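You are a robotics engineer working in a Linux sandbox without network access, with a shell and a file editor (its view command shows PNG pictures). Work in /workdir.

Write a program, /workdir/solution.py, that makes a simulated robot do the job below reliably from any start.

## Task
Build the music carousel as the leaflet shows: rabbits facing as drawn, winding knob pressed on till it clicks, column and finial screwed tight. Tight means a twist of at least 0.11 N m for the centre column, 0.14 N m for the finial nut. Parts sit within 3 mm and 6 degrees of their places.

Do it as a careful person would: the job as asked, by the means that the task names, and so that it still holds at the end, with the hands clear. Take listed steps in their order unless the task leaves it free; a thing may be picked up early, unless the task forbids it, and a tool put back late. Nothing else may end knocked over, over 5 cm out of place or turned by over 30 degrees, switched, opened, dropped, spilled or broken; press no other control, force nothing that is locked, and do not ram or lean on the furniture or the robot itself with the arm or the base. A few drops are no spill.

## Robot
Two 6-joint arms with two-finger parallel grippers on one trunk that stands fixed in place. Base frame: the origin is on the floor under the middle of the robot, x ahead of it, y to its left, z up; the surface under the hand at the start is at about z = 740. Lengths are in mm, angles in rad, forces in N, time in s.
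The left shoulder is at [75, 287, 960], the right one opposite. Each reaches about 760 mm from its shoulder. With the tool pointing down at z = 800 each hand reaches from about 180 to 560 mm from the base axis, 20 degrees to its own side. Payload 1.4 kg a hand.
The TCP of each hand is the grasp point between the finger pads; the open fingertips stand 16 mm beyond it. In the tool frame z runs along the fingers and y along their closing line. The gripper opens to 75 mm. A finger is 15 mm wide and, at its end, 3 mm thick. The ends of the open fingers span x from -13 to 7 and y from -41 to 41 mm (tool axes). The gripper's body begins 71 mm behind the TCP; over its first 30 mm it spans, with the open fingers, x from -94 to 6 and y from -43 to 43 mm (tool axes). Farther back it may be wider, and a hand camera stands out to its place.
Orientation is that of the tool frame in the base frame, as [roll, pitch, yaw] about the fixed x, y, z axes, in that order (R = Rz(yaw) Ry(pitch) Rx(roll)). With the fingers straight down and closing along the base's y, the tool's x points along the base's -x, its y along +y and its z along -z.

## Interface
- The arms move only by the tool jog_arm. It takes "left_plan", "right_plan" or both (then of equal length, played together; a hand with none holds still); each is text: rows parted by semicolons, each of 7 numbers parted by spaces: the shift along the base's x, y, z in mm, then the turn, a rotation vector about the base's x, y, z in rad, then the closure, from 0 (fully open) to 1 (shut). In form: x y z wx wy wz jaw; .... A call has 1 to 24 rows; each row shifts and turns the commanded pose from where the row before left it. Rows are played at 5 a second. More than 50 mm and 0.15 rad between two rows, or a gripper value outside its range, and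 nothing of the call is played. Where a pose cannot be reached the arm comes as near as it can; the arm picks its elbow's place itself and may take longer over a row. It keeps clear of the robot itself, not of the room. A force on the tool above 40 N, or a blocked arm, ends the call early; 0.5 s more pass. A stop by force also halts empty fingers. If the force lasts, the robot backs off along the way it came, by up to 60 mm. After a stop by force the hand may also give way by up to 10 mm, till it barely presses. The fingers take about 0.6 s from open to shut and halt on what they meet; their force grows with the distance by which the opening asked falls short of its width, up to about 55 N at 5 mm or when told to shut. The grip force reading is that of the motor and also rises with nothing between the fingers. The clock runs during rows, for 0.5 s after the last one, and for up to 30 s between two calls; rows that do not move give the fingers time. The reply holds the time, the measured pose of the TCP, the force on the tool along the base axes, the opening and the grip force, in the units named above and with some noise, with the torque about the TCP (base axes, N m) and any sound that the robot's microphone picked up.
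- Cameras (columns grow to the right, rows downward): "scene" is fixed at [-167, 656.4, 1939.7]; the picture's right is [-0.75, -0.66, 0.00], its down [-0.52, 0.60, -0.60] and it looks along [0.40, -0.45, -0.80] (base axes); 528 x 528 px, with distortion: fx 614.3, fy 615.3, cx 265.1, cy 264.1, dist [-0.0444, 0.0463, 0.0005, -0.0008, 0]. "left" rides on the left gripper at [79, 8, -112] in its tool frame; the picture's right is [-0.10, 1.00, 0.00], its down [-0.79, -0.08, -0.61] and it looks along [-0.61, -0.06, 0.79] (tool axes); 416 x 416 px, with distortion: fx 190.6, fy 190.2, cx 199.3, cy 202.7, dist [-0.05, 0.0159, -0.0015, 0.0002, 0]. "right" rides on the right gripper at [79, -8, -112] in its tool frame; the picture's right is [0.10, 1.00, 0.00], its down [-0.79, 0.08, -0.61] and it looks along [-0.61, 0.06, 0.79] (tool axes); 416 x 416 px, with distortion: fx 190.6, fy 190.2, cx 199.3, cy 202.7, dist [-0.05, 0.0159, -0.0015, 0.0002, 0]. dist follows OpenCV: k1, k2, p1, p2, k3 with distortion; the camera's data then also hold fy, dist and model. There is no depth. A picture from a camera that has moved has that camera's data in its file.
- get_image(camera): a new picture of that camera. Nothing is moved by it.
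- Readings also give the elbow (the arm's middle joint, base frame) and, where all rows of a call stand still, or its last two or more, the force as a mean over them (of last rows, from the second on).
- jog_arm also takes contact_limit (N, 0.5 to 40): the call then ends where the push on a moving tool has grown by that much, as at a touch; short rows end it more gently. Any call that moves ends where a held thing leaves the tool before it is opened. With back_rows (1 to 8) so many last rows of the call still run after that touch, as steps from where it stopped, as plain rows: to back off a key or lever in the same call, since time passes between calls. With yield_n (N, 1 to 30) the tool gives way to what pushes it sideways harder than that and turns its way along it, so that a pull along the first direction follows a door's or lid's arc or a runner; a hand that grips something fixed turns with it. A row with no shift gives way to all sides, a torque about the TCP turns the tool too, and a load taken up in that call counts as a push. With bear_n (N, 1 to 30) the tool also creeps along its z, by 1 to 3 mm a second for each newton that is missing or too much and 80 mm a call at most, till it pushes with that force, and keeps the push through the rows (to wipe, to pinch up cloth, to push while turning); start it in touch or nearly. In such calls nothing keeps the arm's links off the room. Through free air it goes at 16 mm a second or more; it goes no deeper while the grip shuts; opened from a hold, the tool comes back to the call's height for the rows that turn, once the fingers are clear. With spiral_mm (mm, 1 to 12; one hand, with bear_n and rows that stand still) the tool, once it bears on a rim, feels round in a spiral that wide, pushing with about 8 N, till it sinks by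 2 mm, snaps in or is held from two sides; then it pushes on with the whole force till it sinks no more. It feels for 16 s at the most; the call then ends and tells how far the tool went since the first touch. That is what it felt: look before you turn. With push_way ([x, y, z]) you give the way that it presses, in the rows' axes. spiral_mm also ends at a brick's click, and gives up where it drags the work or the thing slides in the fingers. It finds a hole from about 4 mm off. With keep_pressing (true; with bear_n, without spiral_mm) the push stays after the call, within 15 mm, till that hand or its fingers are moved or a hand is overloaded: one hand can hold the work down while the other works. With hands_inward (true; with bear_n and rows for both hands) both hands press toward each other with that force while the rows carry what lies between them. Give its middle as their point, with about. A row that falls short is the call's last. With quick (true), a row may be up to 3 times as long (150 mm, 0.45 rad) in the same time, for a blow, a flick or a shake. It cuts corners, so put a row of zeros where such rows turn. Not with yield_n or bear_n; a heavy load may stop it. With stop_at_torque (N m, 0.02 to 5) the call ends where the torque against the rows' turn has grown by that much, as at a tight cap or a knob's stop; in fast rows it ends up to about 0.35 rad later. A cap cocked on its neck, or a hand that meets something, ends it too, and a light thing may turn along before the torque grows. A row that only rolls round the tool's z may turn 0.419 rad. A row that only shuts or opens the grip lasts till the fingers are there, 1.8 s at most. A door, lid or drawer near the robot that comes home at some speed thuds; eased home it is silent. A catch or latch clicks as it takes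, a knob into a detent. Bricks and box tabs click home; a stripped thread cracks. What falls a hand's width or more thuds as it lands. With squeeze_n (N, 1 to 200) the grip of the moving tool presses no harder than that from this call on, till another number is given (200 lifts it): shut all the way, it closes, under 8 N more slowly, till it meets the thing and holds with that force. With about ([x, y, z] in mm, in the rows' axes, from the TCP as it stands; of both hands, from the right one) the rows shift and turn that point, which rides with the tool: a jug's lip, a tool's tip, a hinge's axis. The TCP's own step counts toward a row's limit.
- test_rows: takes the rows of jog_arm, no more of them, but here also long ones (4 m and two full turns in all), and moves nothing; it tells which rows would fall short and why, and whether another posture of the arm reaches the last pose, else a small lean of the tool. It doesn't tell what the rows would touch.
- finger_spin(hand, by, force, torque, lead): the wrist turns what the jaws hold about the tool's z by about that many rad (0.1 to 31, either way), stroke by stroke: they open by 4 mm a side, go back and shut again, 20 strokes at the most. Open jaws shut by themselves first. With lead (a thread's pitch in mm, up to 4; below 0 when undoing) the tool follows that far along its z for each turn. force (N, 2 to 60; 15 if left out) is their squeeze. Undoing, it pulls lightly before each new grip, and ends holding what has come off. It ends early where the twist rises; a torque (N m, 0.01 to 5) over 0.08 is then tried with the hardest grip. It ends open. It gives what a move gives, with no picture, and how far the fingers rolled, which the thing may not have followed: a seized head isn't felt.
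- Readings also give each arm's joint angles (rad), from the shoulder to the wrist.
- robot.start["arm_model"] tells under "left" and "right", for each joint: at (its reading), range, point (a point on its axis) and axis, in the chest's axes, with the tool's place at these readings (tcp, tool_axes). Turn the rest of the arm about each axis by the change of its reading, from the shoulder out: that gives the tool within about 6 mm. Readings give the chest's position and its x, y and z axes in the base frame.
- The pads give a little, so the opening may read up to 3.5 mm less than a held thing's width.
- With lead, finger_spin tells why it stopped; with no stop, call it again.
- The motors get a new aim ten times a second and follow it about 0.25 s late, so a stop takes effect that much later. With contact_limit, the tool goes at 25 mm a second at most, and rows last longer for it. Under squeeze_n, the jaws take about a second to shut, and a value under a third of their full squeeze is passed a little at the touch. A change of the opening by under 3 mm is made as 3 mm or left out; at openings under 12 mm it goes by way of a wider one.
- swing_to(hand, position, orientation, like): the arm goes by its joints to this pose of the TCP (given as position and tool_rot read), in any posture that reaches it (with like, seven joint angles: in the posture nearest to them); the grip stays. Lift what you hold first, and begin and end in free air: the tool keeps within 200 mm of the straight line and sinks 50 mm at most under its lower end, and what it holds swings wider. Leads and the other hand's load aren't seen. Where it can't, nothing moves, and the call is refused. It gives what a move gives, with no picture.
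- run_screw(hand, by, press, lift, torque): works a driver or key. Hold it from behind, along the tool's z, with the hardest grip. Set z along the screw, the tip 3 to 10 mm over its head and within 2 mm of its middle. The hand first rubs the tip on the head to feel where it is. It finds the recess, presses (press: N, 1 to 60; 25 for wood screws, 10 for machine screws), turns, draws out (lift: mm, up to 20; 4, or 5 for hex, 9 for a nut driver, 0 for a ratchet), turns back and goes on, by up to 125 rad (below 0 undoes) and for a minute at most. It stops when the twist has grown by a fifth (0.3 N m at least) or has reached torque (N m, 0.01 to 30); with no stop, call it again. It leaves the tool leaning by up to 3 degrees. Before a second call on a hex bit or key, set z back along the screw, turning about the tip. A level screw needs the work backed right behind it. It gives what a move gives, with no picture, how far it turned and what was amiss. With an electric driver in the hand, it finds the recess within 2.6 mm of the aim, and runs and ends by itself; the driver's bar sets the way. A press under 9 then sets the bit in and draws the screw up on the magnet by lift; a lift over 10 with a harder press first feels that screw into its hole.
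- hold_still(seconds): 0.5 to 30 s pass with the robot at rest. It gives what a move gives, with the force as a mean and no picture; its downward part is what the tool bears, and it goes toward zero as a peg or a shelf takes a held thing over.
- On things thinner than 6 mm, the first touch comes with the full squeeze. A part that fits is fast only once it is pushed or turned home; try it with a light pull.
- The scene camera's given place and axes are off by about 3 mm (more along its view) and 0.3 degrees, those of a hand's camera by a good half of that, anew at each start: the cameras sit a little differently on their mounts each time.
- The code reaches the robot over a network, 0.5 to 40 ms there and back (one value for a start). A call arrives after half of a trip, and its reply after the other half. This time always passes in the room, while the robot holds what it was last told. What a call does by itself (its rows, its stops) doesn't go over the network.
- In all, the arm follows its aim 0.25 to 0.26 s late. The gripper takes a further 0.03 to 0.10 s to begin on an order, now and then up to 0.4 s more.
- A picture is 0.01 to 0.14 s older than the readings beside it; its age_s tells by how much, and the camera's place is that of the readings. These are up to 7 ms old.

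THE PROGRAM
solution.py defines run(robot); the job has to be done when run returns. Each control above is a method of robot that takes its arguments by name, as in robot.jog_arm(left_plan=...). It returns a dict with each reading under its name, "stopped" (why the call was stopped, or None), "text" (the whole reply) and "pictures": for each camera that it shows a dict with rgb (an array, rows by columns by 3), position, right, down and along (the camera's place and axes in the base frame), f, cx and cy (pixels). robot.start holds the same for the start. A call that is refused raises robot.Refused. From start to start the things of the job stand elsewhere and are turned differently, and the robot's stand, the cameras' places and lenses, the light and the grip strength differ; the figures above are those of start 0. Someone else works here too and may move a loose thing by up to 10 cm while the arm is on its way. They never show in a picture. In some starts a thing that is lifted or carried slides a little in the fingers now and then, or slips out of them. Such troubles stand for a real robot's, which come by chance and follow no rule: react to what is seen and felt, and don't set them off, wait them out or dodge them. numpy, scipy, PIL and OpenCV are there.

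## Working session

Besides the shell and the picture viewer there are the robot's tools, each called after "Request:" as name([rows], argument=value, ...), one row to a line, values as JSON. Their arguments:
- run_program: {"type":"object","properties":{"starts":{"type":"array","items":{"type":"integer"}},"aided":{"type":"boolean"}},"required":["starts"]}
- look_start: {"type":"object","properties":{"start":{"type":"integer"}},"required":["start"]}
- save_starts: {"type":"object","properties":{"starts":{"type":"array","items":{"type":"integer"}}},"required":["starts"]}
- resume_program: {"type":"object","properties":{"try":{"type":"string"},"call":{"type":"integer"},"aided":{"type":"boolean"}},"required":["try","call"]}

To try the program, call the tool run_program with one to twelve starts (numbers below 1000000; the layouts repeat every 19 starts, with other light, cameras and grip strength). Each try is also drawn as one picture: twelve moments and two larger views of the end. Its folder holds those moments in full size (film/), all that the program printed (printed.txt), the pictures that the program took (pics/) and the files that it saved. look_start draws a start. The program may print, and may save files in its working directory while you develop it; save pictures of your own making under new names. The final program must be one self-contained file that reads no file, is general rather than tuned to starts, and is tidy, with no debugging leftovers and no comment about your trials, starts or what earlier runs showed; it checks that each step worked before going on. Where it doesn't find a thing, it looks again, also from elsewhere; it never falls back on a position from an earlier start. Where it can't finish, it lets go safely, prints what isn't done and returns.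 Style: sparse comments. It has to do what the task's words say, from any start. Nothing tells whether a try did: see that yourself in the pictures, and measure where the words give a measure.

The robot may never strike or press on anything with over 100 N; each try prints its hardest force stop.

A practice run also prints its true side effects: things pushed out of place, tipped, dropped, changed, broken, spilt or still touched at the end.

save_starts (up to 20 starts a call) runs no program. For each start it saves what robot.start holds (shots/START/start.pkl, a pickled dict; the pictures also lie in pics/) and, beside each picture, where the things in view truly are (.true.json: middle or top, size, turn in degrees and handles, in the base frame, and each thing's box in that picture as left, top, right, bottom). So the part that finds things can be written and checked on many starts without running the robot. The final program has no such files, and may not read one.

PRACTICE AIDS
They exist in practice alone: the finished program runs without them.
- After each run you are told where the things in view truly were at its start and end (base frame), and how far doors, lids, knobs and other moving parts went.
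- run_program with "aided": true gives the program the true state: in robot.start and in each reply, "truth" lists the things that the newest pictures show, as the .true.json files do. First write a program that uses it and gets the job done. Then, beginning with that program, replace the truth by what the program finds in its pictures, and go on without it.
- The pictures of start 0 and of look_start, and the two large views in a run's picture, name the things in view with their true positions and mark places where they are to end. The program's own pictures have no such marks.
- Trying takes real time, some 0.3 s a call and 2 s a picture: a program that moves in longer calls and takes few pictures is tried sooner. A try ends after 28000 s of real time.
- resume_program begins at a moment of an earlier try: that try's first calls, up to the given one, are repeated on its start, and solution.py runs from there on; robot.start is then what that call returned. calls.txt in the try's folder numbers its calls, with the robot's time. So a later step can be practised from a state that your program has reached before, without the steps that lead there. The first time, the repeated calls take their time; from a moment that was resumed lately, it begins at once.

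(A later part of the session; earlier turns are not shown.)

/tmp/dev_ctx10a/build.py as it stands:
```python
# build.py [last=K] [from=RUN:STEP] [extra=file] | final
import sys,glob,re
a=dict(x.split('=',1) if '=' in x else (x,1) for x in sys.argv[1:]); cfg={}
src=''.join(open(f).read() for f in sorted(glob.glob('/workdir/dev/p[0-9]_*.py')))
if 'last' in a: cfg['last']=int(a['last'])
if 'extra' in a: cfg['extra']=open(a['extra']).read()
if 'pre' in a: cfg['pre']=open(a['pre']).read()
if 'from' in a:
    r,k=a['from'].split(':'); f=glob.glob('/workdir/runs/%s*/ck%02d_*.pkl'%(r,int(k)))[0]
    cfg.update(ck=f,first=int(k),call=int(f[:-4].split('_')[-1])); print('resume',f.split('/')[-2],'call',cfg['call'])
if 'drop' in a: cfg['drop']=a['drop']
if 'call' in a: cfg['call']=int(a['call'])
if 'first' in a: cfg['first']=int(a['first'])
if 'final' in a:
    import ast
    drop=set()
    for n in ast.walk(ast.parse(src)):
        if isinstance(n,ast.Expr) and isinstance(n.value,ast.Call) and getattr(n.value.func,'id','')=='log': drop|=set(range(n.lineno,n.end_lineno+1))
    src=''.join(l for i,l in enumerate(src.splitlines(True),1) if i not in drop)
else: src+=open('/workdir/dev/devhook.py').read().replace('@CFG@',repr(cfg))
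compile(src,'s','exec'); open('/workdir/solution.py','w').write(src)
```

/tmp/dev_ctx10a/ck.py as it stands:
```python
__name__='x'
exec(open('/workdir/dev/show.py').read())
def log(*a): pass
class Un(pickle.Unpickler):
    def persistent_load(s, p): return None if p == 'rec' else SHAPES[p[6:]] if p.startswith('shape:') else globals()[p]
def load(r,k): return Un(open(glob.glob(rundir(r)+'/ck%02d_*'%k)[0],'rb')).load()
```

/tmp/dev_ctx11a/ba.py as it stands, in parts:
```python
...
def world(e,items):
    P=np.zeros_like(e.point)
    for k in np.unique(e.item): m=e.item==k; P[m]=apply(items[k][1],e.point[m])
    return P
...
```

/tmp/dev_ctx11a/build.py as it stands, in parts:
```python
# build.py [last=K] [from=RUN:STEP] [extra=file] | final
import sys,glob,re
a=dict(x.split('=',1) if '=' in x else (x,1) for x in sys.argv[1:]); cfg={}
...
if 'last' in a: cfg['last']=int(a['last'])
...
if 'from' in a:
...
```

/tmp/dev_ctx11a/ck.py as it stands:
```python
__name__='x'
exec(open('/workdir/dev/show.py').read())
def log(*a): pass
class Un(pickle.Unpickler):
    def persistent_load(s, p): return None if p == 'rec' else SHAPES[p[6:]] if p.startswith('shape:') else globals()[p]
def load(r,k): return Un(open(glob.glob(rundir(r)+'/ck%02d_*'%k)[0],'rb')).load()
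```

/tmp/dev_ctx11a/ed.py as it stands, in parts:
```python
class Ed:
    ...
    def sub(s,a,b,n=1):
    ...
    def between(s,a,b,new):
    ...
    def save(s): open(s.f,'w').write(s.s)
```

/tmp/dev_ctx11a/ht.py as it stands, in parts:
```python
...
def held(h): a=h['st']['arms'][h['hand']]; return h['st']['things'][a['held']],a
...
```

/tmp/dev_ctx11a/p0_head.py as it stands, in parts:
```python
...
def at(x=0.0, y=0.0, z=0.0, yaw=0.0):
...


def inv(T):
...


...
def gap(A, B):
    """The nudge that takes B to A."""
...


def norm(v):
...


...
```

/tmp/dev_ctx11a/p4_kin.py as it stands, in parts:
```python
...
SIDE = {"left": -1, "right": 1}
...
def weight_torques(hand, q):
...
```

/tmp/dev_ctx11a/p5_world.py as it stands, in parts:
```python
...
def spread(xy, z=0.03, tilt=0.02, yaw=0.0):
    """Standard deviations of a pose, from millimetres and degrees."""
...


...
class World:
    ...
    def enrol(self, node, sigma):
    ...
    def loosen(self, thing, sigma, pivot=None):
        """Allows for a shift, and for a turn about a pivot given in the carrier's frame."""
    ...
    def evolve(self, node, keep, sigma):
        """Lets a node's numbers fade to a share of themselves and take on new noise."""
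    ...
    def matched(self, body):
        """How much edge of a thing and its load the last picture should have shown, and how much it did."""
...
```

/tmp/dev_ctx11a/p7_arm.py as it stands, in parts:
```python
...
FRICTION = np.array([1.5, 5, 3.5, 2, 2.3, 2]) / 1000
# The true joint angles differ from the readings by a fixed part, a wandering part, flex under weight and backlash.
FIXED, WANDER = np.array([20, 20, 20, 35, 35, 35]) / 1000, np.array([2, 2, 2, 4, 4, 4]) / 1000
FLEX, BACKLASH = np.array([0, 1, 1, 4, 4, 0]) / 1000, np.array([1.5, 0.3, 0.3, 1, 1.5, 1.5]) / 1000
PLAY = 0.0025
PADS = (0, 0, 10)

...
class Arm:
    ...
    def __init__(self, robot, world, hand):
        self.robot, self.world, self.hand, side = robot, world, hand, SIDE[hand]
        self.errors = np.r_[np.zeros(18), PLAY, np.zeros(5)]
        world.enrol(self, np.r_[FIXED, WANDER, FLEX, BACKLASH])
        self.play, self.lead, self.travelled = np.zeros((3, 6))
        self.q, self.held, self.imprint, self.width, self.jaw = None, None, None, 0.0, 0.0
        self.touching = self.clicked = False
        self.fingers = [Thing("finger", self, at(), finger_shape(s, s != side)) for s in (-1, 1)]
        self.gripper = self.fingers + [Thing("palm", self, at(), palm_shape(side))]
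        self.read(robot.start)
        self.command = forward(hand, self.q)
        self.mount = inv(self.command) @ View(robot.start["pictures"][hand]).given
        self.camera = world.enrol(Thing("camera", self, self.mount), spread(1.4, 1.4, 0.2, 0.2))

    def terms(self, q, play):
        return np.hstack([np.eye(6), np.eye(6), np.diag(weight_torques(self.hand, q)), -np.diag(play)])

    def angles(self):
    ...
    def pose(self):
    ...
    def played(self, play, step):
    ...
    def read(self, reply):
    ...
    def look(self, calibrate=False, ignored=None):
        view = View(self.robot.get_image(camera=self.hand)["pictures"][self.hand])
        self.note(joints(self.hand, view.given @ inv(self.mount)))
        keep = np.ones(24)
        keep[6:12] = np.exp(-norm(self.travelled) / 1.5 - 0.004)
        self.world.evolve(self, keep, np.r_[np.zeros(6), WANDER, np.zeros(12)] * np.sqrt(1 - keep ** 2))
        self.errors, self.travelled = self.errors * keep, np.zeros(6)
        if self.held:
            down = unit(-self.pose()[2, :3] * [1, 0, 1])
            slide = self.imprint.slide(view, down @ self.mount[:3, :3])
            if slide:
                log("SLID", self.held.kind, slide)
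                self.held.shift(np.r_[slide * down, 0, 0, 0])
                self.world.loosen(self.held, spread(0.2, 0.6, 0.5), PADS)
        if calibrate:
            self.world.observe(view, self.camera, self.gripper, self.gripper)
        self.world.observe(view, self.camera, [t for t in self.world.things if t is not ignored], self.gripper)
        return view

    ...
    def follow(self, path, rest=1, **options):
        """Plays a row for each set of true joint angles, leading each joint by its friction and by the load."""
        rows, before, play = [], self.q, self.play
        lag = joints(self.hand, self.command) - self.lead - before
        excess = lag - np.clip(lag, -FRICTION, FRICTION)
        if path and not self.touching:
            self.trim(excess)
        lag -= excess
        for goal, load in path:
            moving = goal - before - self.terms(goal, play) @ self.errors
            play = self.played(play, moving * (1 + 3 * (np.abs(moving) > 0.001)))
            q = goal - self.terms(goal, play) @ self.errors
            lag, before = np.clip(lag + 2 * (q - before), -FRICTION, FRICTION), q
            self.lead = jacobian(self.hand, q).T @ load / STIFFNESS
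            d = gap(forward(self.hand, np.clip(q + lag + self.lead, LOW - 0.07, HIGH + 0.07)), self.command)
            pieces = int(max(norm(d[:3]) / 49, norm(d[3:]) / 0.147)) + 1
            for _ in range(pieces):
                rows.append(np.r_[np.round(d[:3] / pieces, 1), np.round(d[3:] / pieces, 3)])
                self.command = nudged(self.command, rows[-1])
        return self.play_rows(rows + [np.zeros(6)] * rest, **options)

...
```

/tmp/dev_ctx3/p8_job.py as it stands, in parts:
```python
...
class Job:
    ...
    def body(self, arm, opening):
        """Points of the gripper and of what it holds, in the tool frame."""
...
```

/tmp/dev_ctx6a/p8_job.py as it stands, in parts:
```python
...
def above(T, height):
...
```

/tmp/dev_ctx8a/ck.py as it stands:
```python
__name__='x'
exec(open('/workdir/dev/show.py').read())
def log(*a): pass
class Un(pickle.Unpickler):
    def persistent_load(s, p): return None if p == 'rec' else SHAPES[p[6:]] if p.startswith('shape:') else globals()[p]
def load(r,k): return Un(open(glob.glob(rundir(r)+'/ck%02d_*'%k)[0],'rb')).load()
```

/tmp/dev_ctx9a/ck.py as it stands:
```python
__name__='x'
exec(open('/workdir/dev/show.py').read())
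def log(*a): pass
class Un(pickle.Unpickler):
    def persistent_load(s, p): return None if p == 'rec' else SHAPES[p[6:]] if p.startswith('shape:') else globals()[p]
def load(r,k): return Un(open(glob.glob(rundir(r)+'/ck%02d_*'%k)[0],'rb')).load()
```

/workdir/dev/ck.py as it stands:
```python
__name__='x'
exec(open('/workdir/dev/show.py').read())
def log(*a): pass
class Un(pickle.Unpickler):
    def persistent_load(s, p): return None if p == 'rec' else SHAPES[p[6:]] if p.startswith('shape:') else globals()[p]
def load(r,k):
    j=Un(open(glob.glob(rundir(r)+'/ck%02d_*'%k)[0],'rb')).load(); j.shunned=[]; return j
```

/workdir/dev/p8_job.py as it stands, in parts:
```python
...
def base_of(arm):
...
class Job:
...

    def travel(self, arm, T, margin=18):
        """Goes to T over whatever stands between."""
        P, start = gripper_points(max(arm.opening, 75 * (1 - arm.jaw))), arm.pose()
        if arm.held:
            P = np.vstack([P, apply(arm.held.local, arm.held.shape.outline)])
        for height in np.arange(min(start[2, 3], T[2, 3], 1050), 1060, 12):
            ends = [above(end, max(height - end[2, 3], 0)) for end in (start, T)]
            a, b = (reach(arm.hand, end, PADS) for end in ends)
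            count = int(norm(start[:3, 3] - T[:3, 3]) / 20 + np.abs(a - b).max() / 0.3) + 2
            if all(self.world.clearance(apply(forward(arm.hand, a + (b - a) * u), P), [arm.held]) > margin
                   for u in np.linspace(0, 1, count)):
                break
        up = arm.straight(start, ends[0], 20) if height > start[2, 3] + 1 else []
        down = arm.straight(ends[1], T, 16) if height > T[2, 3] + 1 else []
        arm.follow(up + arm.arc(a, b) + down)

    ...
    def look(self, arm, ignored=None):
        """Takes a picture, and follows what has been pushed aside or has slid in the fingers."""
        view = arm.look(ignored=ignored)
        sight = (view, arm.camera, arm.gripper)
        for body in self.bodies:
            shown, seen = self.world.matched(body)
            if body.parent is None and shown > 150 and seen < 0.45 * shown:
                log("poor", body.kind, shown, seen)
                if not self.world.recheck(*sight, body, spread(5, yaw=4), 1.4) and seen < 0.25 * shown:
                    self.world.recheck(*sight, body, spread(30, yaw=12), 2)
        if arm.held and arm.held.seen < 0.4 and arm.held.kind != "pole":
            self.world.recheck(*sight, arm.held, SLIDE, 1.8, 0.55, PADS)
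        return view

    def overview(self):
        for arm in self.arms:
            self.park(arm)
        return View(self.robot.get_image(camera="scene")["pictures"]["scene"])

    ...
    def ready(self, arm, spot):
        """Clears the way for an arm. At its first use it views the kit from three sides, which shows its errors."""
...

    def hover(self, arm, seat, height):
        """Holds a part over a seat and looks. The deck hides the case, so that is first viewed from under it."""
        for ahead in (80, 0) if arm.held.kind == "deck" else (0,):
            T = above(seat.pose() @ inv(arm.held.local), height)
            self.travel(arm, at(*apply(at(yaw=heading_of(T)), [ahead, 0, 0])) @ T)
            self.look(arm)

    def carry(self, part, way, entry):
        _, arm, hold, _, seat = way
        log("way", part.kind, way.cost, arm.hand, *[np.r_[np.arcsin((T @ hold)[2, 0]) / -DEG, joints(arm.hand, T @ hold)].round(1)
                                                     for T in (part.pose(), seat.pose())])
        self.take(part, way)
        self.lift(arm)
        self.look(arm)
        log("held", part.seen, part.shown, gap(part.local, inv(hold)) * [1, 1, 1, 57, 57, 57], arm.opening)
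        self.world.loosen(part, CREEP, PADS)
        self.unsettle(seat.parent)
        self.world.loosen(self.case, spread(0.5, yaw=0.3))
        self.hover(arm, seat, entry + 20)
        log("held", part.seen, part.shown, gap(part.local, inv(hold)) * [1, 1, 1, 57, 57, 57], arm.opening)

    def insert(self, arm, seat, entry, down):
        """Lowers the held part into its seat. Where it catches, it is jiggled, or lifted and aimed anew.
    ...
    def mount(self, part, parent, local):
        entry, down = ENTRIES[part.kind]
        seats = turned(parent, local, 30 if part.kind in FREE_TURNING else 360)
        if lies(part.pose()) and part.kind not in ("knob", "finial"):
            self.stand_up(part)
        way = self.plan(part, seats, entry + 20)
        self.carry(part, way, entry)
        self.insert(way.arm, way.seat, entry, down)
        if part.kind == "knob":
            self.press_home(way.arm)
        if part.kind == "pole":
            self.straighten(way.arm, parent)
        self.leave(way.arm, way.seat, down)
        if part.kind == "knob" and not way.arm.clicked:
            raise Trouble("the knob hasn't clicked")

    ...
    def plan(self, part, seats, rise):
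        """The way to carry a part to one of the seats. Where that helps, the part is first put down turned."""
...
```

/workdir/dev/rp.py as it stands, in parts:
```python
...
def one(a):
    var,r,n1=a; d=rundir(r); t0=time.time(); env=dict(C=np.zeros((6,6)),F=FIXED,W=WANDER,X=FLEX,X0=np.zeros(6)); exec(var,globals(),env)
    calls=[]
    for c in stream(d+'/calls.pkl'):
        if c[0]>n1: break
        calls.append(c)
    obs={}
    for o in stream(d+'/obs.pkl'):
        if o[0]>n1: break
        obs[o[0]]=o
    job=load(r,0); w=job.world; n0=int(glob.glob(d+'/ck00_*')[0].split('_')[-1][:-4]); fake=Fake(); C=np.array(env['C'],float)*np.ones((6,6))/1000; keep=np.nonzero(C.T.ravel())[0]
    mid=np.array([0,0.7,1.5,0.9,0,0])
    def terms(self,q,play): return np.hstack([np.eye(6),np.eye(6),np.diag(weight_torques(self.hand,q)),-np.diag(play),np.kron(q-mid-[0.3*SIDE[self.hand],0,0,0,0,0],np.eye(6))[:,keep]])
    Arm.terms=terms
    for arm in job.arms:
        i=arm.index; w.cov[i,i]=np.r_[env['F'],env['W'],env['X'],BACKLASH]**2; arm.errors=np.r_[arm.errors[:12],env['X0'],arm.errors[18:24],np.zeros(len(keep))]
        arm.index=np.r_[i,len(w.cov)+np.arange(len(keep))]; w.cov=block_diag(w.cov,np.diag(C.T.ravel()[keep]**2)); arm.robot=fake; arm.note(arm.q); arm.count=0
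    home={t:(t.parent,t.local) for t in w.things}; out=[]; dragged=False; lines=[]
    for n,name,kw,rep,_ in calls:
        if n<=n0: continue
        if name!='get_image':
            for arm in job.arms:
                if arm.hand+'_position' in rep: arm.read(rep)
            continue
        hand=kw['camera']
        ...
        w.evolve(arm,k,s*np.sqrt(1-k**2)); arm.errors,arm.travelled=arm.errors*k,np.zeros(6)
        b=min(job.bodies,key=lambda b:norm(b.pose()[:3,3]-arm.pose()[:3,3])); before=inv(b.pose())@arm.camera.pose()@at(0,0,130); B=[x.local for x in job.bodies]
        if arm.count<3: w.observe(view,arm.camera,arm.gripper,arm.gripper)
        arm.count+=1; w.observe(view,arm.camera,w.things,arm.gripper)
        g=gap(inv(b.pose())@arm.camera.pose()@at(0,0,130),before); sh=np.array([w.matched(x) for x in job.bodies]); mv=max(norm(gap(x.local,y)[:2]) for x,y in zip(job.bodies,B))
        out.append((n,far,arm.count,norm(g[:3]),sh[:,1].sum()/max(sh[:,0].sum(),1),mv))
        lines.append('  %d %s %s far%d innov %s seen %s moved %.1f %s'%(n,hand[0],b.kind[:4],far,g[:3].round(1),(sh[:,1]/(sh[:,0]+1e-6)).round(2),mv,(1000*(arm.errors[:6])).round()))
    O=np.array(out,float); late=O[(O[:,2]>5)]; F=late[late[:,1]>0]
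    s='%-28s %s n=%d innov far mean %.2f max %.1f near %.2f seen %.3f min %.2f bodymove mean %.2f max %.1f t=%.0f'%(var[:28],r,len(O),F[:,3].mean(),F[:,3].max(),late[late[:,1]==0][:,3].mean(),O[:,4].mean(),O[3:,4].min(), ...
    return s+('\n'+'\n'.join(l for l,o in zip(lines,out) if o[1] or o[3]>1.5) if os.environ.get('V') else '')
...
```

```bash
cd /workdir && grep -n -E "TROUBLE|check|located|way |sighted|Error" runs/033_start133/log.txt | sed -n 8,40p | cut -c1-150;  grep -n -E "TROUBLE|check|located|way |sighted|Error" runs/033_start136/log.txt | sed -n 6,30p | cut -c1-150; cat /tmp/rp1.txt
```

```text
86:[114 182s] TROUBLE the deck has slipped out
87:[119 192s] check case 227.6 104.64
88:[119 192s] check base tray 291.32 288.0
89:[119 192s] check top tray 717.1 647.4
94:[127 217s] sighted deck (array([505.03, 409.18, 758.76]), np.float64(0.16086632925283104))
95:[127 217s] way deck 0.67 left [6.9 0.2 0.9 1.3 0.8 0.1 0.8] [ 6.9 -0.8  0.8  1.4  0.9 -0.1 -0.5]
165:[248 450s] TROUBLE the deck doesn't go in
172:[266 480s] check case 224.76 68.99
173:[266 480s] located case [350.08  -5.3 ] -60.8 224.15 109.6
174:[266 480s] located case [349.98  -5.34] -60.89 224.09 110.65
175:[274 496s] located case [349.71  -1.94] -60.68 498.47 362.52
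176:[274 496s] check base tray 377.96 374.63
177:[274 496s] check top tray 717.9 643.77
182:[283 525s] sighted deck (array([503.52, 409.75, 758.82]), np.float64(0.1286792399527853))
183:[283 525s] way deck 0.66 left [6.9 0.2 0.9 1.3 0.8 0.1 0.8] [ 7.  -0.8  0.8  1.4  0.9 -0.1 -0.5]
246:[396 742s] TROUBLE the deck doesn't go in
261:[422 779s] check case 225.95 68.24
262:[422 779s] located case [350.79  -4.6 ] -60.72 225.08 112.37
263:[422 779s] located case [350.74  -4.63] -60.76 225.08 111.37
264:[424 785s] located case [349.62  -1.05] -60.88 496.94 333.13
265:[424 785s] check base tray 377.96 373.58
266:[424 785s] check top tray 718.6 640.79
271:[433 815s] sighted deck (array([501.41, 408.4 , 758.8 ]), np.float64(0.06745913951269449))
272:[433 815s] way deck 0.66 left [7.  0.2 0.9 1.3 0.8 0.1 0.8] [ 7.  -0.8  0.8  1.4  0.9 -0.1 -0.5]
350:[559 1038s] TROUBLE the deck doesn't go in
365:[584 1072s] check case 225.36 70.31
366:[584 1072s] located case [350.9   -4.53] -60.62 225.05 111.49
367:[584 1072s] located case [350.82  -4.53] -60.68 225.05 111.6
368:[586 1078s] located case [349.49  -0.47] -60.64 496.36 325.69
369:[586 1078s] check base tray 377.96 373.49
370:[586 1078s] check top tray 719.8 643.94
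375:[595 1109s] sighted deck (array([498.32, 408.27, 758.71]), np.float64(0.10678628452052841))
376:[595 1109s] way deck 0.66 left [6.9 0.2 0.9 1.3 0.8 0.1 0.8] [ 7.  -0.8  0.8  1.4  0.9 -0.1 -0.5]
50:[71 116s] way small gear 0.48 left [-0.  -0.1  0.6  1.9  0.6  0.   0.1] [ 0.  -0.7  0.8  1.5  0.8  0.  -0.5]
70:[97 151s] way deck 0.5 left [7.  0.1 1.1 1.  0.9 0.1 0.5] [ 7.  -0.8  0.8  1.3  0.9 -0.  -0.4]
177:[236 376s] TROUBLE the deck doesn't go in
188:[258 409s] check case 355.04 154.6
189:[258 409s] check base tray 397.41 367.63
190:[258 409s] check top tray 1136.15 925.11
195:[266 432s] sighted deck (array([537.02, 388.86, 759.01]), np.float64(0.17940587032206207))
196:[266 432s] way deck 0.48 left [7.  0.1 1.1 1.  0.9 0.1 0.5] [ 7.1 -0.8  0.8  1.4  0.8 -0.  -0.3]
310:[406 680s] TROUBLE the deck doesn't go in
321:[428 712s] check case 337.94 158.06
322:[428 712s] check base tray 248.07 237.5
323:[428 712s] check top tray 1132.02 923.2
328:[436 736s] sighted deck (array([536.6 , 388.03, 758.98]), np.float64(0.2299756573232558))
329:[436 736s] way deck 0.47 left [7.1 0.1 1.1 1.  0.9 0.1 0.5] [ 7.2 -0.8  0.8  1.4  0.9 -0.  -0.3]
433:[567 981s] TROUBLE the deck doesn't go in
445:[590 1013s] check case 333.66 157.1
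446:[590 1013s] check base tray 258.51 247.88
447:[590 1013s] check top tray 1130.84 925.27
452:[598 1036s] sighted deck (array([534.33, 387.28, 759.06]), np.float64(0.30636411225318966))
453:[598 1036s] way deck 0.45 left [7.2 0.1 1.1 1.1 0.9 0.1 0.5] [ 7.4 -0.8  0.8  1.4  0.8 -0.1 -0.3]
548:[717 1267s] TROUBLE the deck doesn't go in
559:[739 1300s] check case 337.46 171.01
560:[739 1300s] check base tray 267.67 256.66
561:[739 1300s] check top tray 1131.13 921.75
566:[747 1324s] sighted deck (array([532.83, 388.27, 759.2 ]), np.float64(0.3483813271919791))
C=0                          033_start144 n=84 innov far mean 2.90 max 8.5 near 1.28 seen 0.775 min 0.13 bodymove mean 0.45 max 9.4 t=279
C=12                         033_start144 n=84 innov far mean 2.73 max 13.3 near 0.97 seen 0.827 min 0.68 bodymove mean 0.40 max 4.1 t=312
C=7                          033_start144 n=84 innov far mean 2.43 max 12.6 near 0.98 seen 0.819 min 0.34 bodymove mean 0.38 max 2.9 t=326
C=20                         033_start144 n=84 innov far mean 2.79 max 13.7 near 1.00 seen 0.820 min 0.34 bodymove mean 0.43 max 5.3 t=323
```

```bash
cd /workdir && cat /tmp/rp1.txt; ls /tmp/bash_jobs.1000/662a933034ba; git status 2>/dev/null | head -3; diff <(cat dev/p8_job.py) /tmp/dev_ctx11a/p8_job.py | wc -l
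```

```text
C=0                          033_start144 n=84 innov far mean 2.90 max 8.5 near 1.28 seen 0.775 min 0.13 bodymove mean 0.45 max 9.4 t=279
C=12                         033_start144 n=84 innov far mean 2.73 max 13.3 near 0.97 seen 0.827 min 0.68 bodymove mean 0.40 max 4.1 t=312
C=7                          033_start144 n=84 innov far mean 2.43 max 12.6 near 0.98 seen 0.819 min 0.34 bodymove mean 0.38 max 2.9 t=326
C=20                         033_start144 n=84 innov far mean 2.79 max 13.7 near 1.00 seen 0.820 min 0.34 bodymove mean 0.43 max 5.3 t=323
C=[12,12,12,0,0,0]           033_start144 n=84 innov far mean 2.26 max 13.3 near 0.96 seen 0.820 min 0.34 bodymove mean 0.36 max 4.3 t=299
C=[12,12,12,12,8,3];F=np.arr 033_start144 n=84 innov far mean 2.42 max 13.4 near 0.93 seen 0.819 min 0.26 bodymove mean 0.41 max 4.5 t=295
C=0                          033_start133 n=30 innov far mean 2.02 max 3.4 near 0.99 seen 0.793 min 0.26 bodymove mean 0.26 max 2.1 t=77
C=12                         033_start133 n=30 innov far mean 1.93 max 6.7 near 0.93 seen 0.828 min 0.70 bodymove mean 0.45 max 4.7 t=74
C=7                          033_start133 n=30 innov far mean 1.91 max 6.8 near 0.92 seen 0.828 min 0.70 bodymove mean 0.43 max 4.6 t=70
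C=20                         033_start133 n=30 innov far mean 1.98 max 6.7 near 0.95 seen 0.829 min 0.70 bodymove mean 0.47 max 4.8 t=73
C=[12,12,12,0,0,0]           033_start133 n=30 innov far mean 1.84 max 6.2 near 0.93 seen 0.828 min 0.70 bodymove mean 0.44 max 4.5 t=76
C=[12,12,12,12,8,3];F=np.arr 033_start133 n=30 innov far mean 1.92 max 7.2 near 0.96 seen 0.828 min 0.70 bodymove mean 0.46 max 4.7 t=76
C=0                          033_start131 n=86 innov far mean 2.22 max 3.8 near 0.81 seen 0.810 min 0.68 bodymove mean 0.14 max 1.8 t=285
C=12                         033_start131 n=86 innov far mean 1.49 max 6.6 near 0.72 seen 0.810 min 0.68 bodymove mean 0.22 max 2.2 t=318
pid
stderr
stdout
waiter
148
```

```bash
cd /workdir && cp -r dev /tmp/dev_ctx12a && sleep 500; cat /tmp/rp1.txt | tail -4
```

```text
C=7                          033_start131 n=86 innov far mean 1.39 max 5.3 near 0.72 seen 0.810 min 0.67 bodymove mean 0.19 max 2.2 t=320
C=20                         033_start131 n=86 innov far mean 1.64 max 7.8 near 0.72 seen 0.810 min 0.68 bodymove mean 0.26 max 2.9 t=332
C=[12,12,12,0,0,0]           033_start131 n=86 innov far mean 1.31 max 6.0 near 0.71 seen 0.810 min 0.68 bodymove mean 0.20 max 2.0 t=286
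C=[12,12,12,12,8,3];F=np.arr 033_start131 n=86 innov far mean 1.40 max 6.5 near 0.71 seen 0.810 min 0.68 bodymove mean 0.23 max 2.1 t=239
```

```bash
cd /workdir && V=1 python dev/rp.py "C=[12,12,12,0,0,0]|C=[12,12,12,5,5,0];F=np.array([20,25,35,45,35,35])/1000" 033_start144:330 | cut -c1-150 | awk 'NR<=40 || /innov far/'
```

```text
C=[12,12,12,0,0,0]           033_start144 n=58 innov far mean 2.65 max 13.3 near 1.00 seen 0.842 min 0.34 bodymove mean 0.38 max 2.1 t=160
  6 l case far1 innov [ 3.4 -4.9 10.8] seen [0.86 0.95 0.89] moved 9.8 [ -9. -33.  37. -86.  12.  21.]
  8 l case far1 innov [ 1.6 -1.7 -0.6] seen [0.88 0.82 0.9 ] moved 1.2 [ -4. -30.  32. -84.  15.  25.]
  10 l case far1 innov [-2.1  1.8 -0. ] seen [0.91 0.93 0.87] moved 4.0 [  7. -25.  27. -88.  20.  37.]
  12 l case far1 innov [ -5.6   8.4 -11.1] seen [0.78 0.87 0.92] moved 4.4 [ 15. -33.  42. -98.  24.  43.]
  17 l case far0 innov [ 0.1 -2.2  0.2] seen [0.68 0.65 0.  ] moved 1.1 [  13.  -38.   58. -103.   23.   41.]
  29 l case far1 innov [-0.2 -0.1 -0.5] seen [0.79 0.88 0.85] moved 1.5 [  15.  -38.   57. -104.   24.   42.]
  31 l base far1 innov [ 0.2 -0.2 -1.4] seen [0.94 0.84 0.79] moved 1.6 [  17.  -40.   66. -111.   24.   50.]
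  34 l base far0 innov [-0.9  1.2 -0.9] seen [0.93 0.72 0.74] moved 0.3 [  19.  -40.   68. -114.   25.   51.]
  40 l case far1 innov [ 0.2 -3.6 -0.8] seen [0.73 0.89 0.92] moved 1.6 [  17.  -42.   75. -117.   25.   47.]
  52 l case far0 innov [ 0.6 -1.4  0. ] seen [0.72 0.86 0.92] moved 0.4 [  16.  -42.   77. -117.   25.   46.]
  54 l base far1 innov [-0.5  2.1 -0.6] seen [0.9  0.86 0.7 ] moved 1.2 [  15.  -39.   70. -114.   25.   45.]
  65 l case far1 innov [-1.  -4.7  0.2] seen [0.76 0.9  0.92] moved 1.9 [  12.  -40.   77. -117.   25.   40.]
  80 l base far1 innov [ 0.  -0.4 -0.1] seen [0.96 0.86 0.82] moved 0.2 [  11.  -41.   80. -119.   25.   40.]
  89 l case far1 innov [ 0.8 -1.1 -0.3] seen [0.78 0.81 0.88] moved 0.2 [  10.  -42.   82. -121.   24.   39.]
  106 l base far1 innov [ 3.7  2.  -1.6] seen [0.   0.91 0.81] moved 2.1 [   5.  -41.   80. -120.   23.   31.]
  115 l case far1 innov [-7.1 11.2 -0. ] seen [0.84 0.93 0.89] moved 0.8 [   6.  -41.   82. -120.   23.   31.]
  117 l case far1 innov [ 1.3 -3.9 -0.6] seen [0.   0.93 0.89] moved 0.3 [   5.  -42.   82. -120.   23.   29.]
  126 l case far1 innov [-1.8  0.1 -1.3] seen [0.63 0.   0.22] moved 0.4 [   4.  -40.   82. -120.   23.   29.]
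  128 l case far0 innov [-0.2  2.8  1.6] seen [0.   0.78 0.87] moved 0.1 [   4.  -40.   81. -120.   23.   29.]
  148 l case far0 innov [ 0.2 -1.6  1. ] seen [0.87 0.61 0.9 ] moved 0.2 [   3.  -41.   83. -121.   23.   27.]
  150 l base far1 innov [ 1.4 -1.  -0.7] seen [0.39 0.95 0.87] moved 0.1 [   3.  -42.   83. -120.   23.   27.]
  161 l case far1 innov [-0.1  0.8 -0.5] seen [0.86 0.95 0.86] moved 0.1 [   3.  -42.   83. -121.   23.   27.]
  177 l base far1 innov [-0.1  1.3 -0.9] seen [0.   0.92 0.  ] moved 0.2 [   3.  -43.   83. -122.   23.   26.]
  196 l case far1 innov [-0.6  0.7 -1.2] seen [0.88 0.97 0.81] moved 0.2 [   3.  -43.   84. -122.   23.   26.]
  207 l base far1 innov [ 2.  -0.3  0.5] seen [0.   0.75 0.  ] moved 0.2 [   3.  -44.   85. -122.   23.   27.]
  211 l base far1 innov [-0.8 -1.   1.7] seen [0.   0.99 0.  ] moved 0.1 [   3.  -45.   85. -122.   23.   27.]
  213 l base far1 innov [-1.1 -0.3 -0.4] seen [0.   0.94 0.  ] moved 0.0 [   3.  -45.   85. -122.   23.   28.]
  215 l base far1 innov [-0.4 -0.3  0.4] seen [0.   0.89 0.  ] moved 0.1 [   3.  -45.   85. -122.   23.   28.]
  217 l base far1 innov [0.3 0.2 0.1] seen [0.96 0.87 0.82] moved 0.1 [   3.  -45.   85. -122.   23.   28.]
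  219 l base far1 innov [ 2.1  0.4 -1.1] seen [0.   0.95 0.  ] moved 0.1 [   3.  -46.   85. -122.   24.   28.]
  228 l case far1 innov [ 1.5 -0.6 -0.1] seen [0.85 0.97 0.88] moved 0.1 [   3.  -46.   85. -122.   24.   28.]
  250 r top  far1 innov [ 2.1  8.8 -8.2] seen [0.8  0.88 0.88] moved 10.9 [-11.  59. -70.  86.  14. -10.]
  252 r top  far1 innov [-2.8 -2.2 -6.7] seen [0.93 0.92 0.89] moved 2.5 [-16.  52. -65.  86.  13. -12.]
  254 r top  far1 innov [3.4 1.  1.8] seen [1.   0.   0.91] moved 2.1 [-20.  44. -56.  83.  12. -17.]
  256 r top  far1 innov [ 0.3 -1.4 -0.8] seen [0.   0.94 0.8 ] moved 6.9 [-26.  31. -42.  90.  16.  -7.]
  262 r top  far0 innov [-2.1  0.2  0.7] seen [0.   0.92 0.77] moved 0.6 [-26.  30. -44.  91.  16.  -6.]
  272 r case far1 innov [ 6.5 -4.2 -4. ] seen [0.8  0.92 0.91] moved 0.6 [-27.  27. -35.  90.  19.  -8.]
  283 r case far0 innov [0.8 1.2 0.8] seen [0.69 0.94 0.9 ] moved 0.1 [-28.  27. -35.  89.  19.  -9.]
  289 r top  far1 innov [-2.8  0.6  1.1] seen [0.   0.   0.91] moved 0.8 [-28.  25. -32.  88.  19.  -8.]
C=[12,12,12,5,5,0];F=np.arra 033_start144 n=58 innov far mean 2.68 max 13.3 near 0.93 seen 0.840 min 0.22 bodymove mean 0.39 max 2.1 t=164
```

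```bash
cd /workdir && python - <<'E'
s=open('dev/rp.py').read()
s=s.replace("C=np.array(env['C'],float)*np.ones((6,6))/1000;","C=np.array(env['C'],float)*np.ones((6,6))/1000; E=env['E']; N=env['N'];")
s=s.replace("X0=np.zeros(6))","X0=np.zeros(6),E=1e-6,N=1e-6)")
s=s.replace("np.eye(6))[:,keep]])","np.eye(6))[:,keep],np.eye(6)*max(1.3-q[2],0)**2,np.array([[0,0.55,-0.85,1,0,0]]).T])")
s=s.replace("np.zeros(len(keep))]","np.zeros(len(keep)+7)]").replace("np.arange(len(keep))]","np.arange(len(keep)+7)]").replace("np.diag(C.T.ravel()[keep]**2)","np.diag(np.r_[C.T.ravel()[keep],[E/1000]*6,N/1000]**2)").replace("var[:28]","var[-28:]")
open('dev/rp.py','w').write(s)
E
V=1 python dev/rp.py "C=[10,10,10,0,0,0];E=20|C=[10,10,10,0,0,0];E=20;N=50" 033_start144:330 | cut -c1-150 | grep -E "innov far|^  (12|17|29|40|65|106|115|117|126|128|150|250|252|254|256|272|289) "; python dev/rp.py "C=[10,10,10,0,0,0];E=20|C=[10,10,10,0,0,0];E=20;N=50" 033_start133:160 033_start131:520
```

```text
C=[10,10,10,0,0,0];E=20      033_start144 n=58 innov far mean 2.11 max 7.5 near 0.89 seen 0.852 min 0.68 bodymove mean 0.37 max 2.5 t=204
  12 l case far1 innov [ -5.7   8.6 -11. ] seen [0.78 0.87 0.92] moved 4.5 [ 12. -36.  43. -95.  23.  41.]
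  17 l case far0 innov [-1.2 -1.6 -2.8] seen [0.69 0.65 0.  ] moved 0.3 [ 13. -37.  49. -99.  23.  41.]
  29 l case far1 innov [ 0.1  0.2 -0.4] seen [0.79 0.88 0.85] moved 1.0 [ 14. -36.  48. -99.  23.  42.]
  40 l case far1 innov [ 0.2 -3.2 -1.2] seen [0.73 0.89 0.92] moved 1.4 [  16.  -40.   63. -110.   24.   46.]
  65 l case far1 innov [-0.9 -3.1 -0.4] seen [0.76 0.9  0.92] moved 1.5 [  10.  -38.   64. -110.   24.   40.]
  106 l base far1 innov [ 2.9  1.8 -1.8] seen [0.   0.92 0.81] moved 1.7 [   5.  -38.   65. -112.   23.   33.]
  115 l case far1 innov [-3.3  3.7  3. ] seen [0.86 0.94 0.9 ] moved 2.5 [   6.  -44.   76. -117.   23.   34.]
  117 l case far1 innov [ 0.   0.1 -1.1] seen [0.   0.94 0.89] moved 0.1 [   7.  -44.   76. -117.   23.   34.]
  126 l case far1 innov [-3.5  3.5  0.6] seen [0.97 0.   0.9 ] moved 0.3 [   6.  -43.   77. -117.   23.   34.]
  150 l base far1 innov [-1.5 -0.3 -0.2] seen [0.28 0.96 0.86] moved 0.1 [   6.  -46.   80. -118.   23.   33.]
  250 r top  far1 innov [ 0.9  9.1 -8.2] seen [0.8  0.88 0.88] moved 11.3 [ -9.  60. -72.  87.  15.  -4.]
  252 r top  far1 innov [-2.8 -2.  -6.7] seen [0.92 0.92 0.9 ] moved 3.3 [-14.  52. -62.  85.  15.  -5.]
  254 r top  far1 innov [3.3 0.8 1.6] seen [0.84 0.   0.91] moved 2.2 [-18.  45. -55.  83.  14. -10.]
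  256 r top  far1 innov [ 0.6 -1.3 -0.7] seen [0.   0.94 0.8 ] moved 6.7 [-24.  31. -39.  89.  18.  -2.]
  272 r case far1 innov [ 6.4 -2.4 -3.1] seen [0.8  0.92 0.91] moved 1.0 [-26.  26. -31.  88.  20.  -3.]
  289 r top  far1 innov [-3.   0.7  1. ] seen [0.   0.   0.91] moved 0.7 [-28.  24. -28.  86.  20.  -3.]
C=[10,10,10,0,0,0];E=20;N=50 033_start144 n=58 innov far mean 2.16 max 8.1 near 0.89 seen 0.852 min 0.67 bodymove mean 0.38 max 1.9 t=203
  12 l case far1 innov [ -5.    6.5 -12.2] seen [0.78 0.87 0.92] moved 2.3 [ 14.  -9.  -2. -27.  23.  43.]
  17 l case far0 innov [-1.  -1.2 -2.8] seen [0.68 0.64 0.  ] moved 0.2 [ 14.  -8.  -0. -27.  23.  43.]
  29 l case far1 innov [ 0.3  0.3 -0.4] seen [0.79 0.88 0.86] moved 0.9 [ 16.  -7.  -1. -28.  24.  44.]
  40 l case far1 innov [ 0.6 -3.1 -1.1] seen [0.73 0.89 0.92] moved 1.3 [ 16.  -5.   2. -28.  24.  47.]
  65 l case far1 innov [-0.9 -3.1 -0.3] seen [0.76 0.9  0.92] moved 1.5 [ 10.  -3.   2. -30.  24.  40.]
  106 l base far1 innov [ 3.   1.8 -1.8] seen [0.   0.92 0.81] moved 1.8 [  5.  -2.   2. -31.  23.  33.]
  115 l case far1 innov [-3.6  3.8  2.9] seen [0.87 0.93 0.91] moved 1.9 [  6.  -4.   4. -27.  23.  34.]
  117 l case far1 innov [ 0.   0.2 -1.1] seen [0.   0.94 0.89] moved 0.1 [  6.  -4.   4. -27.  23.  34.]
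  126 l case far1 innov [-3.4  3.6  0.5] seen [0.97 0.   0.9 ] moved 0.3 [  6.  -3.   5. -27.  23.  33.]
  150 l base far1 innov [-1.4 -0.2 -0.4] seen [0.32 0.96 0.86] moved 0.1 [  5.  -5.   6. -25.  23.  33.]
  250 r top  far1 innov [ 0.8  9.  -8.1] seen [0.79 0.88 0.88] moved 2.9 [ -0.  27. -13. -20.  15.  -6.]
  252 r top  far1 innov [-3.6 -2.8 -7.5] seen [0.93 0.92 0.9 ] moved 6.0 [-8. 20. -8. -6. 14. -7.]
  254 r top  far1 innov [4.1 0.8 1.6] seen [0.84 0.   0.91] moved 3.1 [-14.  16.  -5.   2.  13. -12.]
  256 r top  far1 innov [ 0.3 -0.9 -0.1] seen [0.   0.94 0.8 ] moved 8.0 [-21.   7.   1.  25.  17.  -2.]
  272 r case far1 innov [ 7.1 -2.4 -3.1] seen [0.8  0.92 0.91] moved 1.7 [-24.   5.   5.  34.  20.  -3.]
  289 r top  far1 innov [-3.2  0.3  1.1] seen [0.   0.   0.91] moved 1.1 [-26.   4.   7.  37.  20.  -4.]
C=[10,10,10,0,0,0];E=20      033_start133 n=30 innov far mean 2.13 max 11.8 near 0.93 seen 0.828 min 0.70 bodymove mean 0.43 max 4.3 t=78
C=[10,10,10,0,0,0];E=20;N=50 033_start133 n=30 innov far mean 2.13 max 11.8 near 0.93 seen 0.828 min 0.70 bodymove mean 0.44 max 4.4 t=71
Still running in the background as job /tmp/bash_jobs.1000/948fb0eae26b (pid 15113).
```

```bash
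cd /workdir && python - <<'E'
import sys; sys.path.insert(0,'dev')
from ed import Ed
e=Ed('p7_arm.py')
e.sub('''# The true joint angles differ from the readings by a fixed part, a wandering part, flex under weight and backlash.
''','''# The true joint angles differ from the readings by a fixed part, a wandering part, flex under weight, backlash,
# and parts that grow with the first three joints' angles and near full stretch.
''')
e.sub('''PLAY = 0.0025
''','''POSTURE = np.repeat([10, 10, 10, 20], 6) / 1000
PLAY = 0.0025
''')
e.sub('''        self.errors = np.r_[np.zeros(18), PLAY, np.zeros(5)]
        world.enrol(self, np.r_[FIXED, WANDER, FLEX, BACKLASH])
''','''        self.errors = np.r_[np.zeros(18), PLAY, np.zeros(29)]
        world.enrol(self, np.r_[FIXED, WANDER, FLEX, BACKLASH, POSTURE])
''')
e.sub('''        return np.hstack([np.eye(6), np.eye(6), np.diag(weight_torques(self.hand, q)), -np.diag(play)])
''','''        posture = np.r_[q[:3] - (0.3 * SIDE[self.hand], 0.7, 1.5), max(1.3 - q[2], 0) ** 2]
        return np.hstack([np.eye(6), np.eye(6), np.diag(weight_torques(self.hand, q)), -np.diag(play),
                          np.kron(posture, np.eye(6))])

    def reading_at(self, goal, play):
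        """What the joints will read when they truly stand at goal."""
        q = goal
        for _ in range(2):
            q = goal - self.terms(q, play) @ self.errors
        return q
''')
e.sub('''        keep = np.ones(24)
        keep[6:12] = np.exp(-norm(self.travelled) / 1.5 - 0.004)
        self.world.evolve(self, keep, np.r_[np.zeros(6), WANDER, np.zeros(12)] * np.sqrt(1 - keep ** 2))
''','''        keep = np.ones(len(self.errors))
        keep[6:12] = np.exp(-norm(self.travelled) / 1.5 - 0.004)
        self.world.evolve(self, keep, np.resize(WANDER, len(keep)) * np.sqrt(1 - keep ** 2))
''')
e.sub('''            moving = goal - before - self.terms(goal, play) @ self.errors
            play = self.played(play, moving * (1 + 3 * (np.abs(moving) > 0.001)))
            q = goal - self.terms(goal, play) @ self.errors
''','''            moving = self.reading_at(goal, play) - before
            play = self.played(play, moving * (1 + 3 * (np.abs(moving) > 0.001)))
            q = self.reading_at(goal, play)
''')
e.save()
e=Ed('p8_job.py')
e.sub('''    def overview(self):
        for arm in self.arms:
''','''    def overview(self):
        for arm in self.lowest_first():
''')
e.sub('''        for arm in self.arms:
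            for move in (self.back_off, self.let_go, self.park):''','''        for arm in self.lowest_first():
            for move in (self.back_off, self.let_go, self.park):''')
e.sub('''    def travel(self, arm, T, margin=18):''','''    def lowest_first(self):
        return sorted(self.arms, key=lambda arm: arm.pose()[2, 3])

    def travel(self, arm, T, margin=18):''')
e.between('''    def hover(self, arm, seat, height):''','''    def carry(''','''    def hover(self, arm, seat, height):
        """Holds a part over a seat and looks. The deck would hide the case, so that is first viewed from the side."""
        def goal():
            return above(seat.pose() @ inv(arm.held.local), height)
        if arm.held.kind == "deck" and seat.parent is self.case:
            base = at(*base_of(arm))
            side = np.sign(np.cross(*(s.pose()[:3, 3] - base_of(arm) for s in (seat, self.origins[arm.held])))[2])
            self.travel(arm, base @ at(yaw=0.28 * side) @ inv(base) @ goal())
            self.world.loosen(self.case, spread(1, yaw=0.7))
            self.look(arm)
        self.travel(arm, goal())
        self.look(arm)

''')
e.sub('''        for body in self.bodies:
            shown, seen = self.world.matched(body)
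            if body.parent is None and shown > 150 and seen < 0.45 * shown:''','''        for body in self.bodies:
            shown, seen = self.world.matched(body)
            shaded = arm.held in self.parts["deck"] and norm(gap(arm.held.pose(), body.pose())[:2]) < 40
            if body.parent is None and shown > 150 and seen < 0.45 * shown and not shaded:''')
e.save()
E
cat dev/ed.py; sed -n '/def hover/,/def carry/p' dev/p8_job.py; cat /tmp/bash_jobs.1000/948fb0eae26b/stdout | tail -2
```

```text
class Ed:
    def __init__(s,f): s.f='/workdir/dev/'+f; s.s=open(s.f).read()
    def sub(s,a,b,n=1):
        if s.s.count(a)==0 or n and s.s.count(a)!=n: print('SKIPPED',s.s.count(a),repr(a[:90])); return s
        s.s=s.s.replace(a,b); return s
    def between(s,a,b,new):
        i=s.s.find(a); j=s.s.find(b,i+1)
        if i<0 or j<0: print('SKIPPED',repr(a[:60]),repr(b[:60])); return s
        s.s=s.s[:i]+new+s.s[j:]; return s
    def save(s): open(s.f,'w').write(s.s)
    def hover(self, arm, seat, height):
        """Holds a part over a seat and looks. The deck would hide the case, so that is first viewed from the side."""
        def goal():
            return above(seat.pose() @ inv(arm.held.local), height)
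        if arm.held.kind == "deck" and seat.parent is self.case:
            base = at(*base_of(arm))
            side = np.sign(np.cross(*(s.pose()[:3, 3] - base_of(arm) for s in (seat, self.origins[arm.held])))[2])
            self.travel(arm, base @ at(yaw=0.28 * side) @ inv(base) @ goal())
            self.world.loosen(self.case, spread(1, yaw=0.7))
            self.look(arm)
        self.travel(arm, goal())
        self.look(arm)

    def carry(self, part, way, entry):
C=[10,10,10,0,0,0];E=20      033_start131 n=86 innov far mean 1.30 max 5.7 near 0.71 seen 0.810 min 0.68 bodymove mean 0.19 max 2.1 t=318
C=[10,10,10,0,0,0];E=20;N=50 033_start131 n=86 innov far mean 1.32 max 6.0 near 0.71 seen 0.810 min 0.68 bodymove mean 0.21 max 2.1 t=312
```

```bash
cd /workdir && python - <<'E'
import sys; sys.path.insert(0,'dev')
from ed import Ed
e=Ed('p8_job.py')
e.between('''    def hover(self, arm, seat, height):''','''    def carry(''','''    def hover(self, arm, seat, height):
        self.travel(arm, above(seat.pose() @ inv(arm.held.local), height))
        self.look(arm)

    def rehearse(self, way, height):
        """Views the case with the empty hand from where the deck, which will hide it, is to be held."""
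        self.ready(way.arm, way.seat.pose()[:3, 3])
        self.travel(way.arm, above(way.seat.pose() @ way.hold, height))
        self.world.loosen(self.case, spread(2, yaw=1.5))
        self.look(way.arm)

''')
e.sub('''        way = self.plan(part, seats, entry + 20)
        self.carry(part, way, entry)
''','''        way = self.plan(part, seats, entry + 20)
        if part.kind == "deck":
            self.rehearse(way, entry + 20)
        self.carry(part, way, entry)
''')
e.save()
E
python dev/build.py last=5
```

```text
(no output)
```

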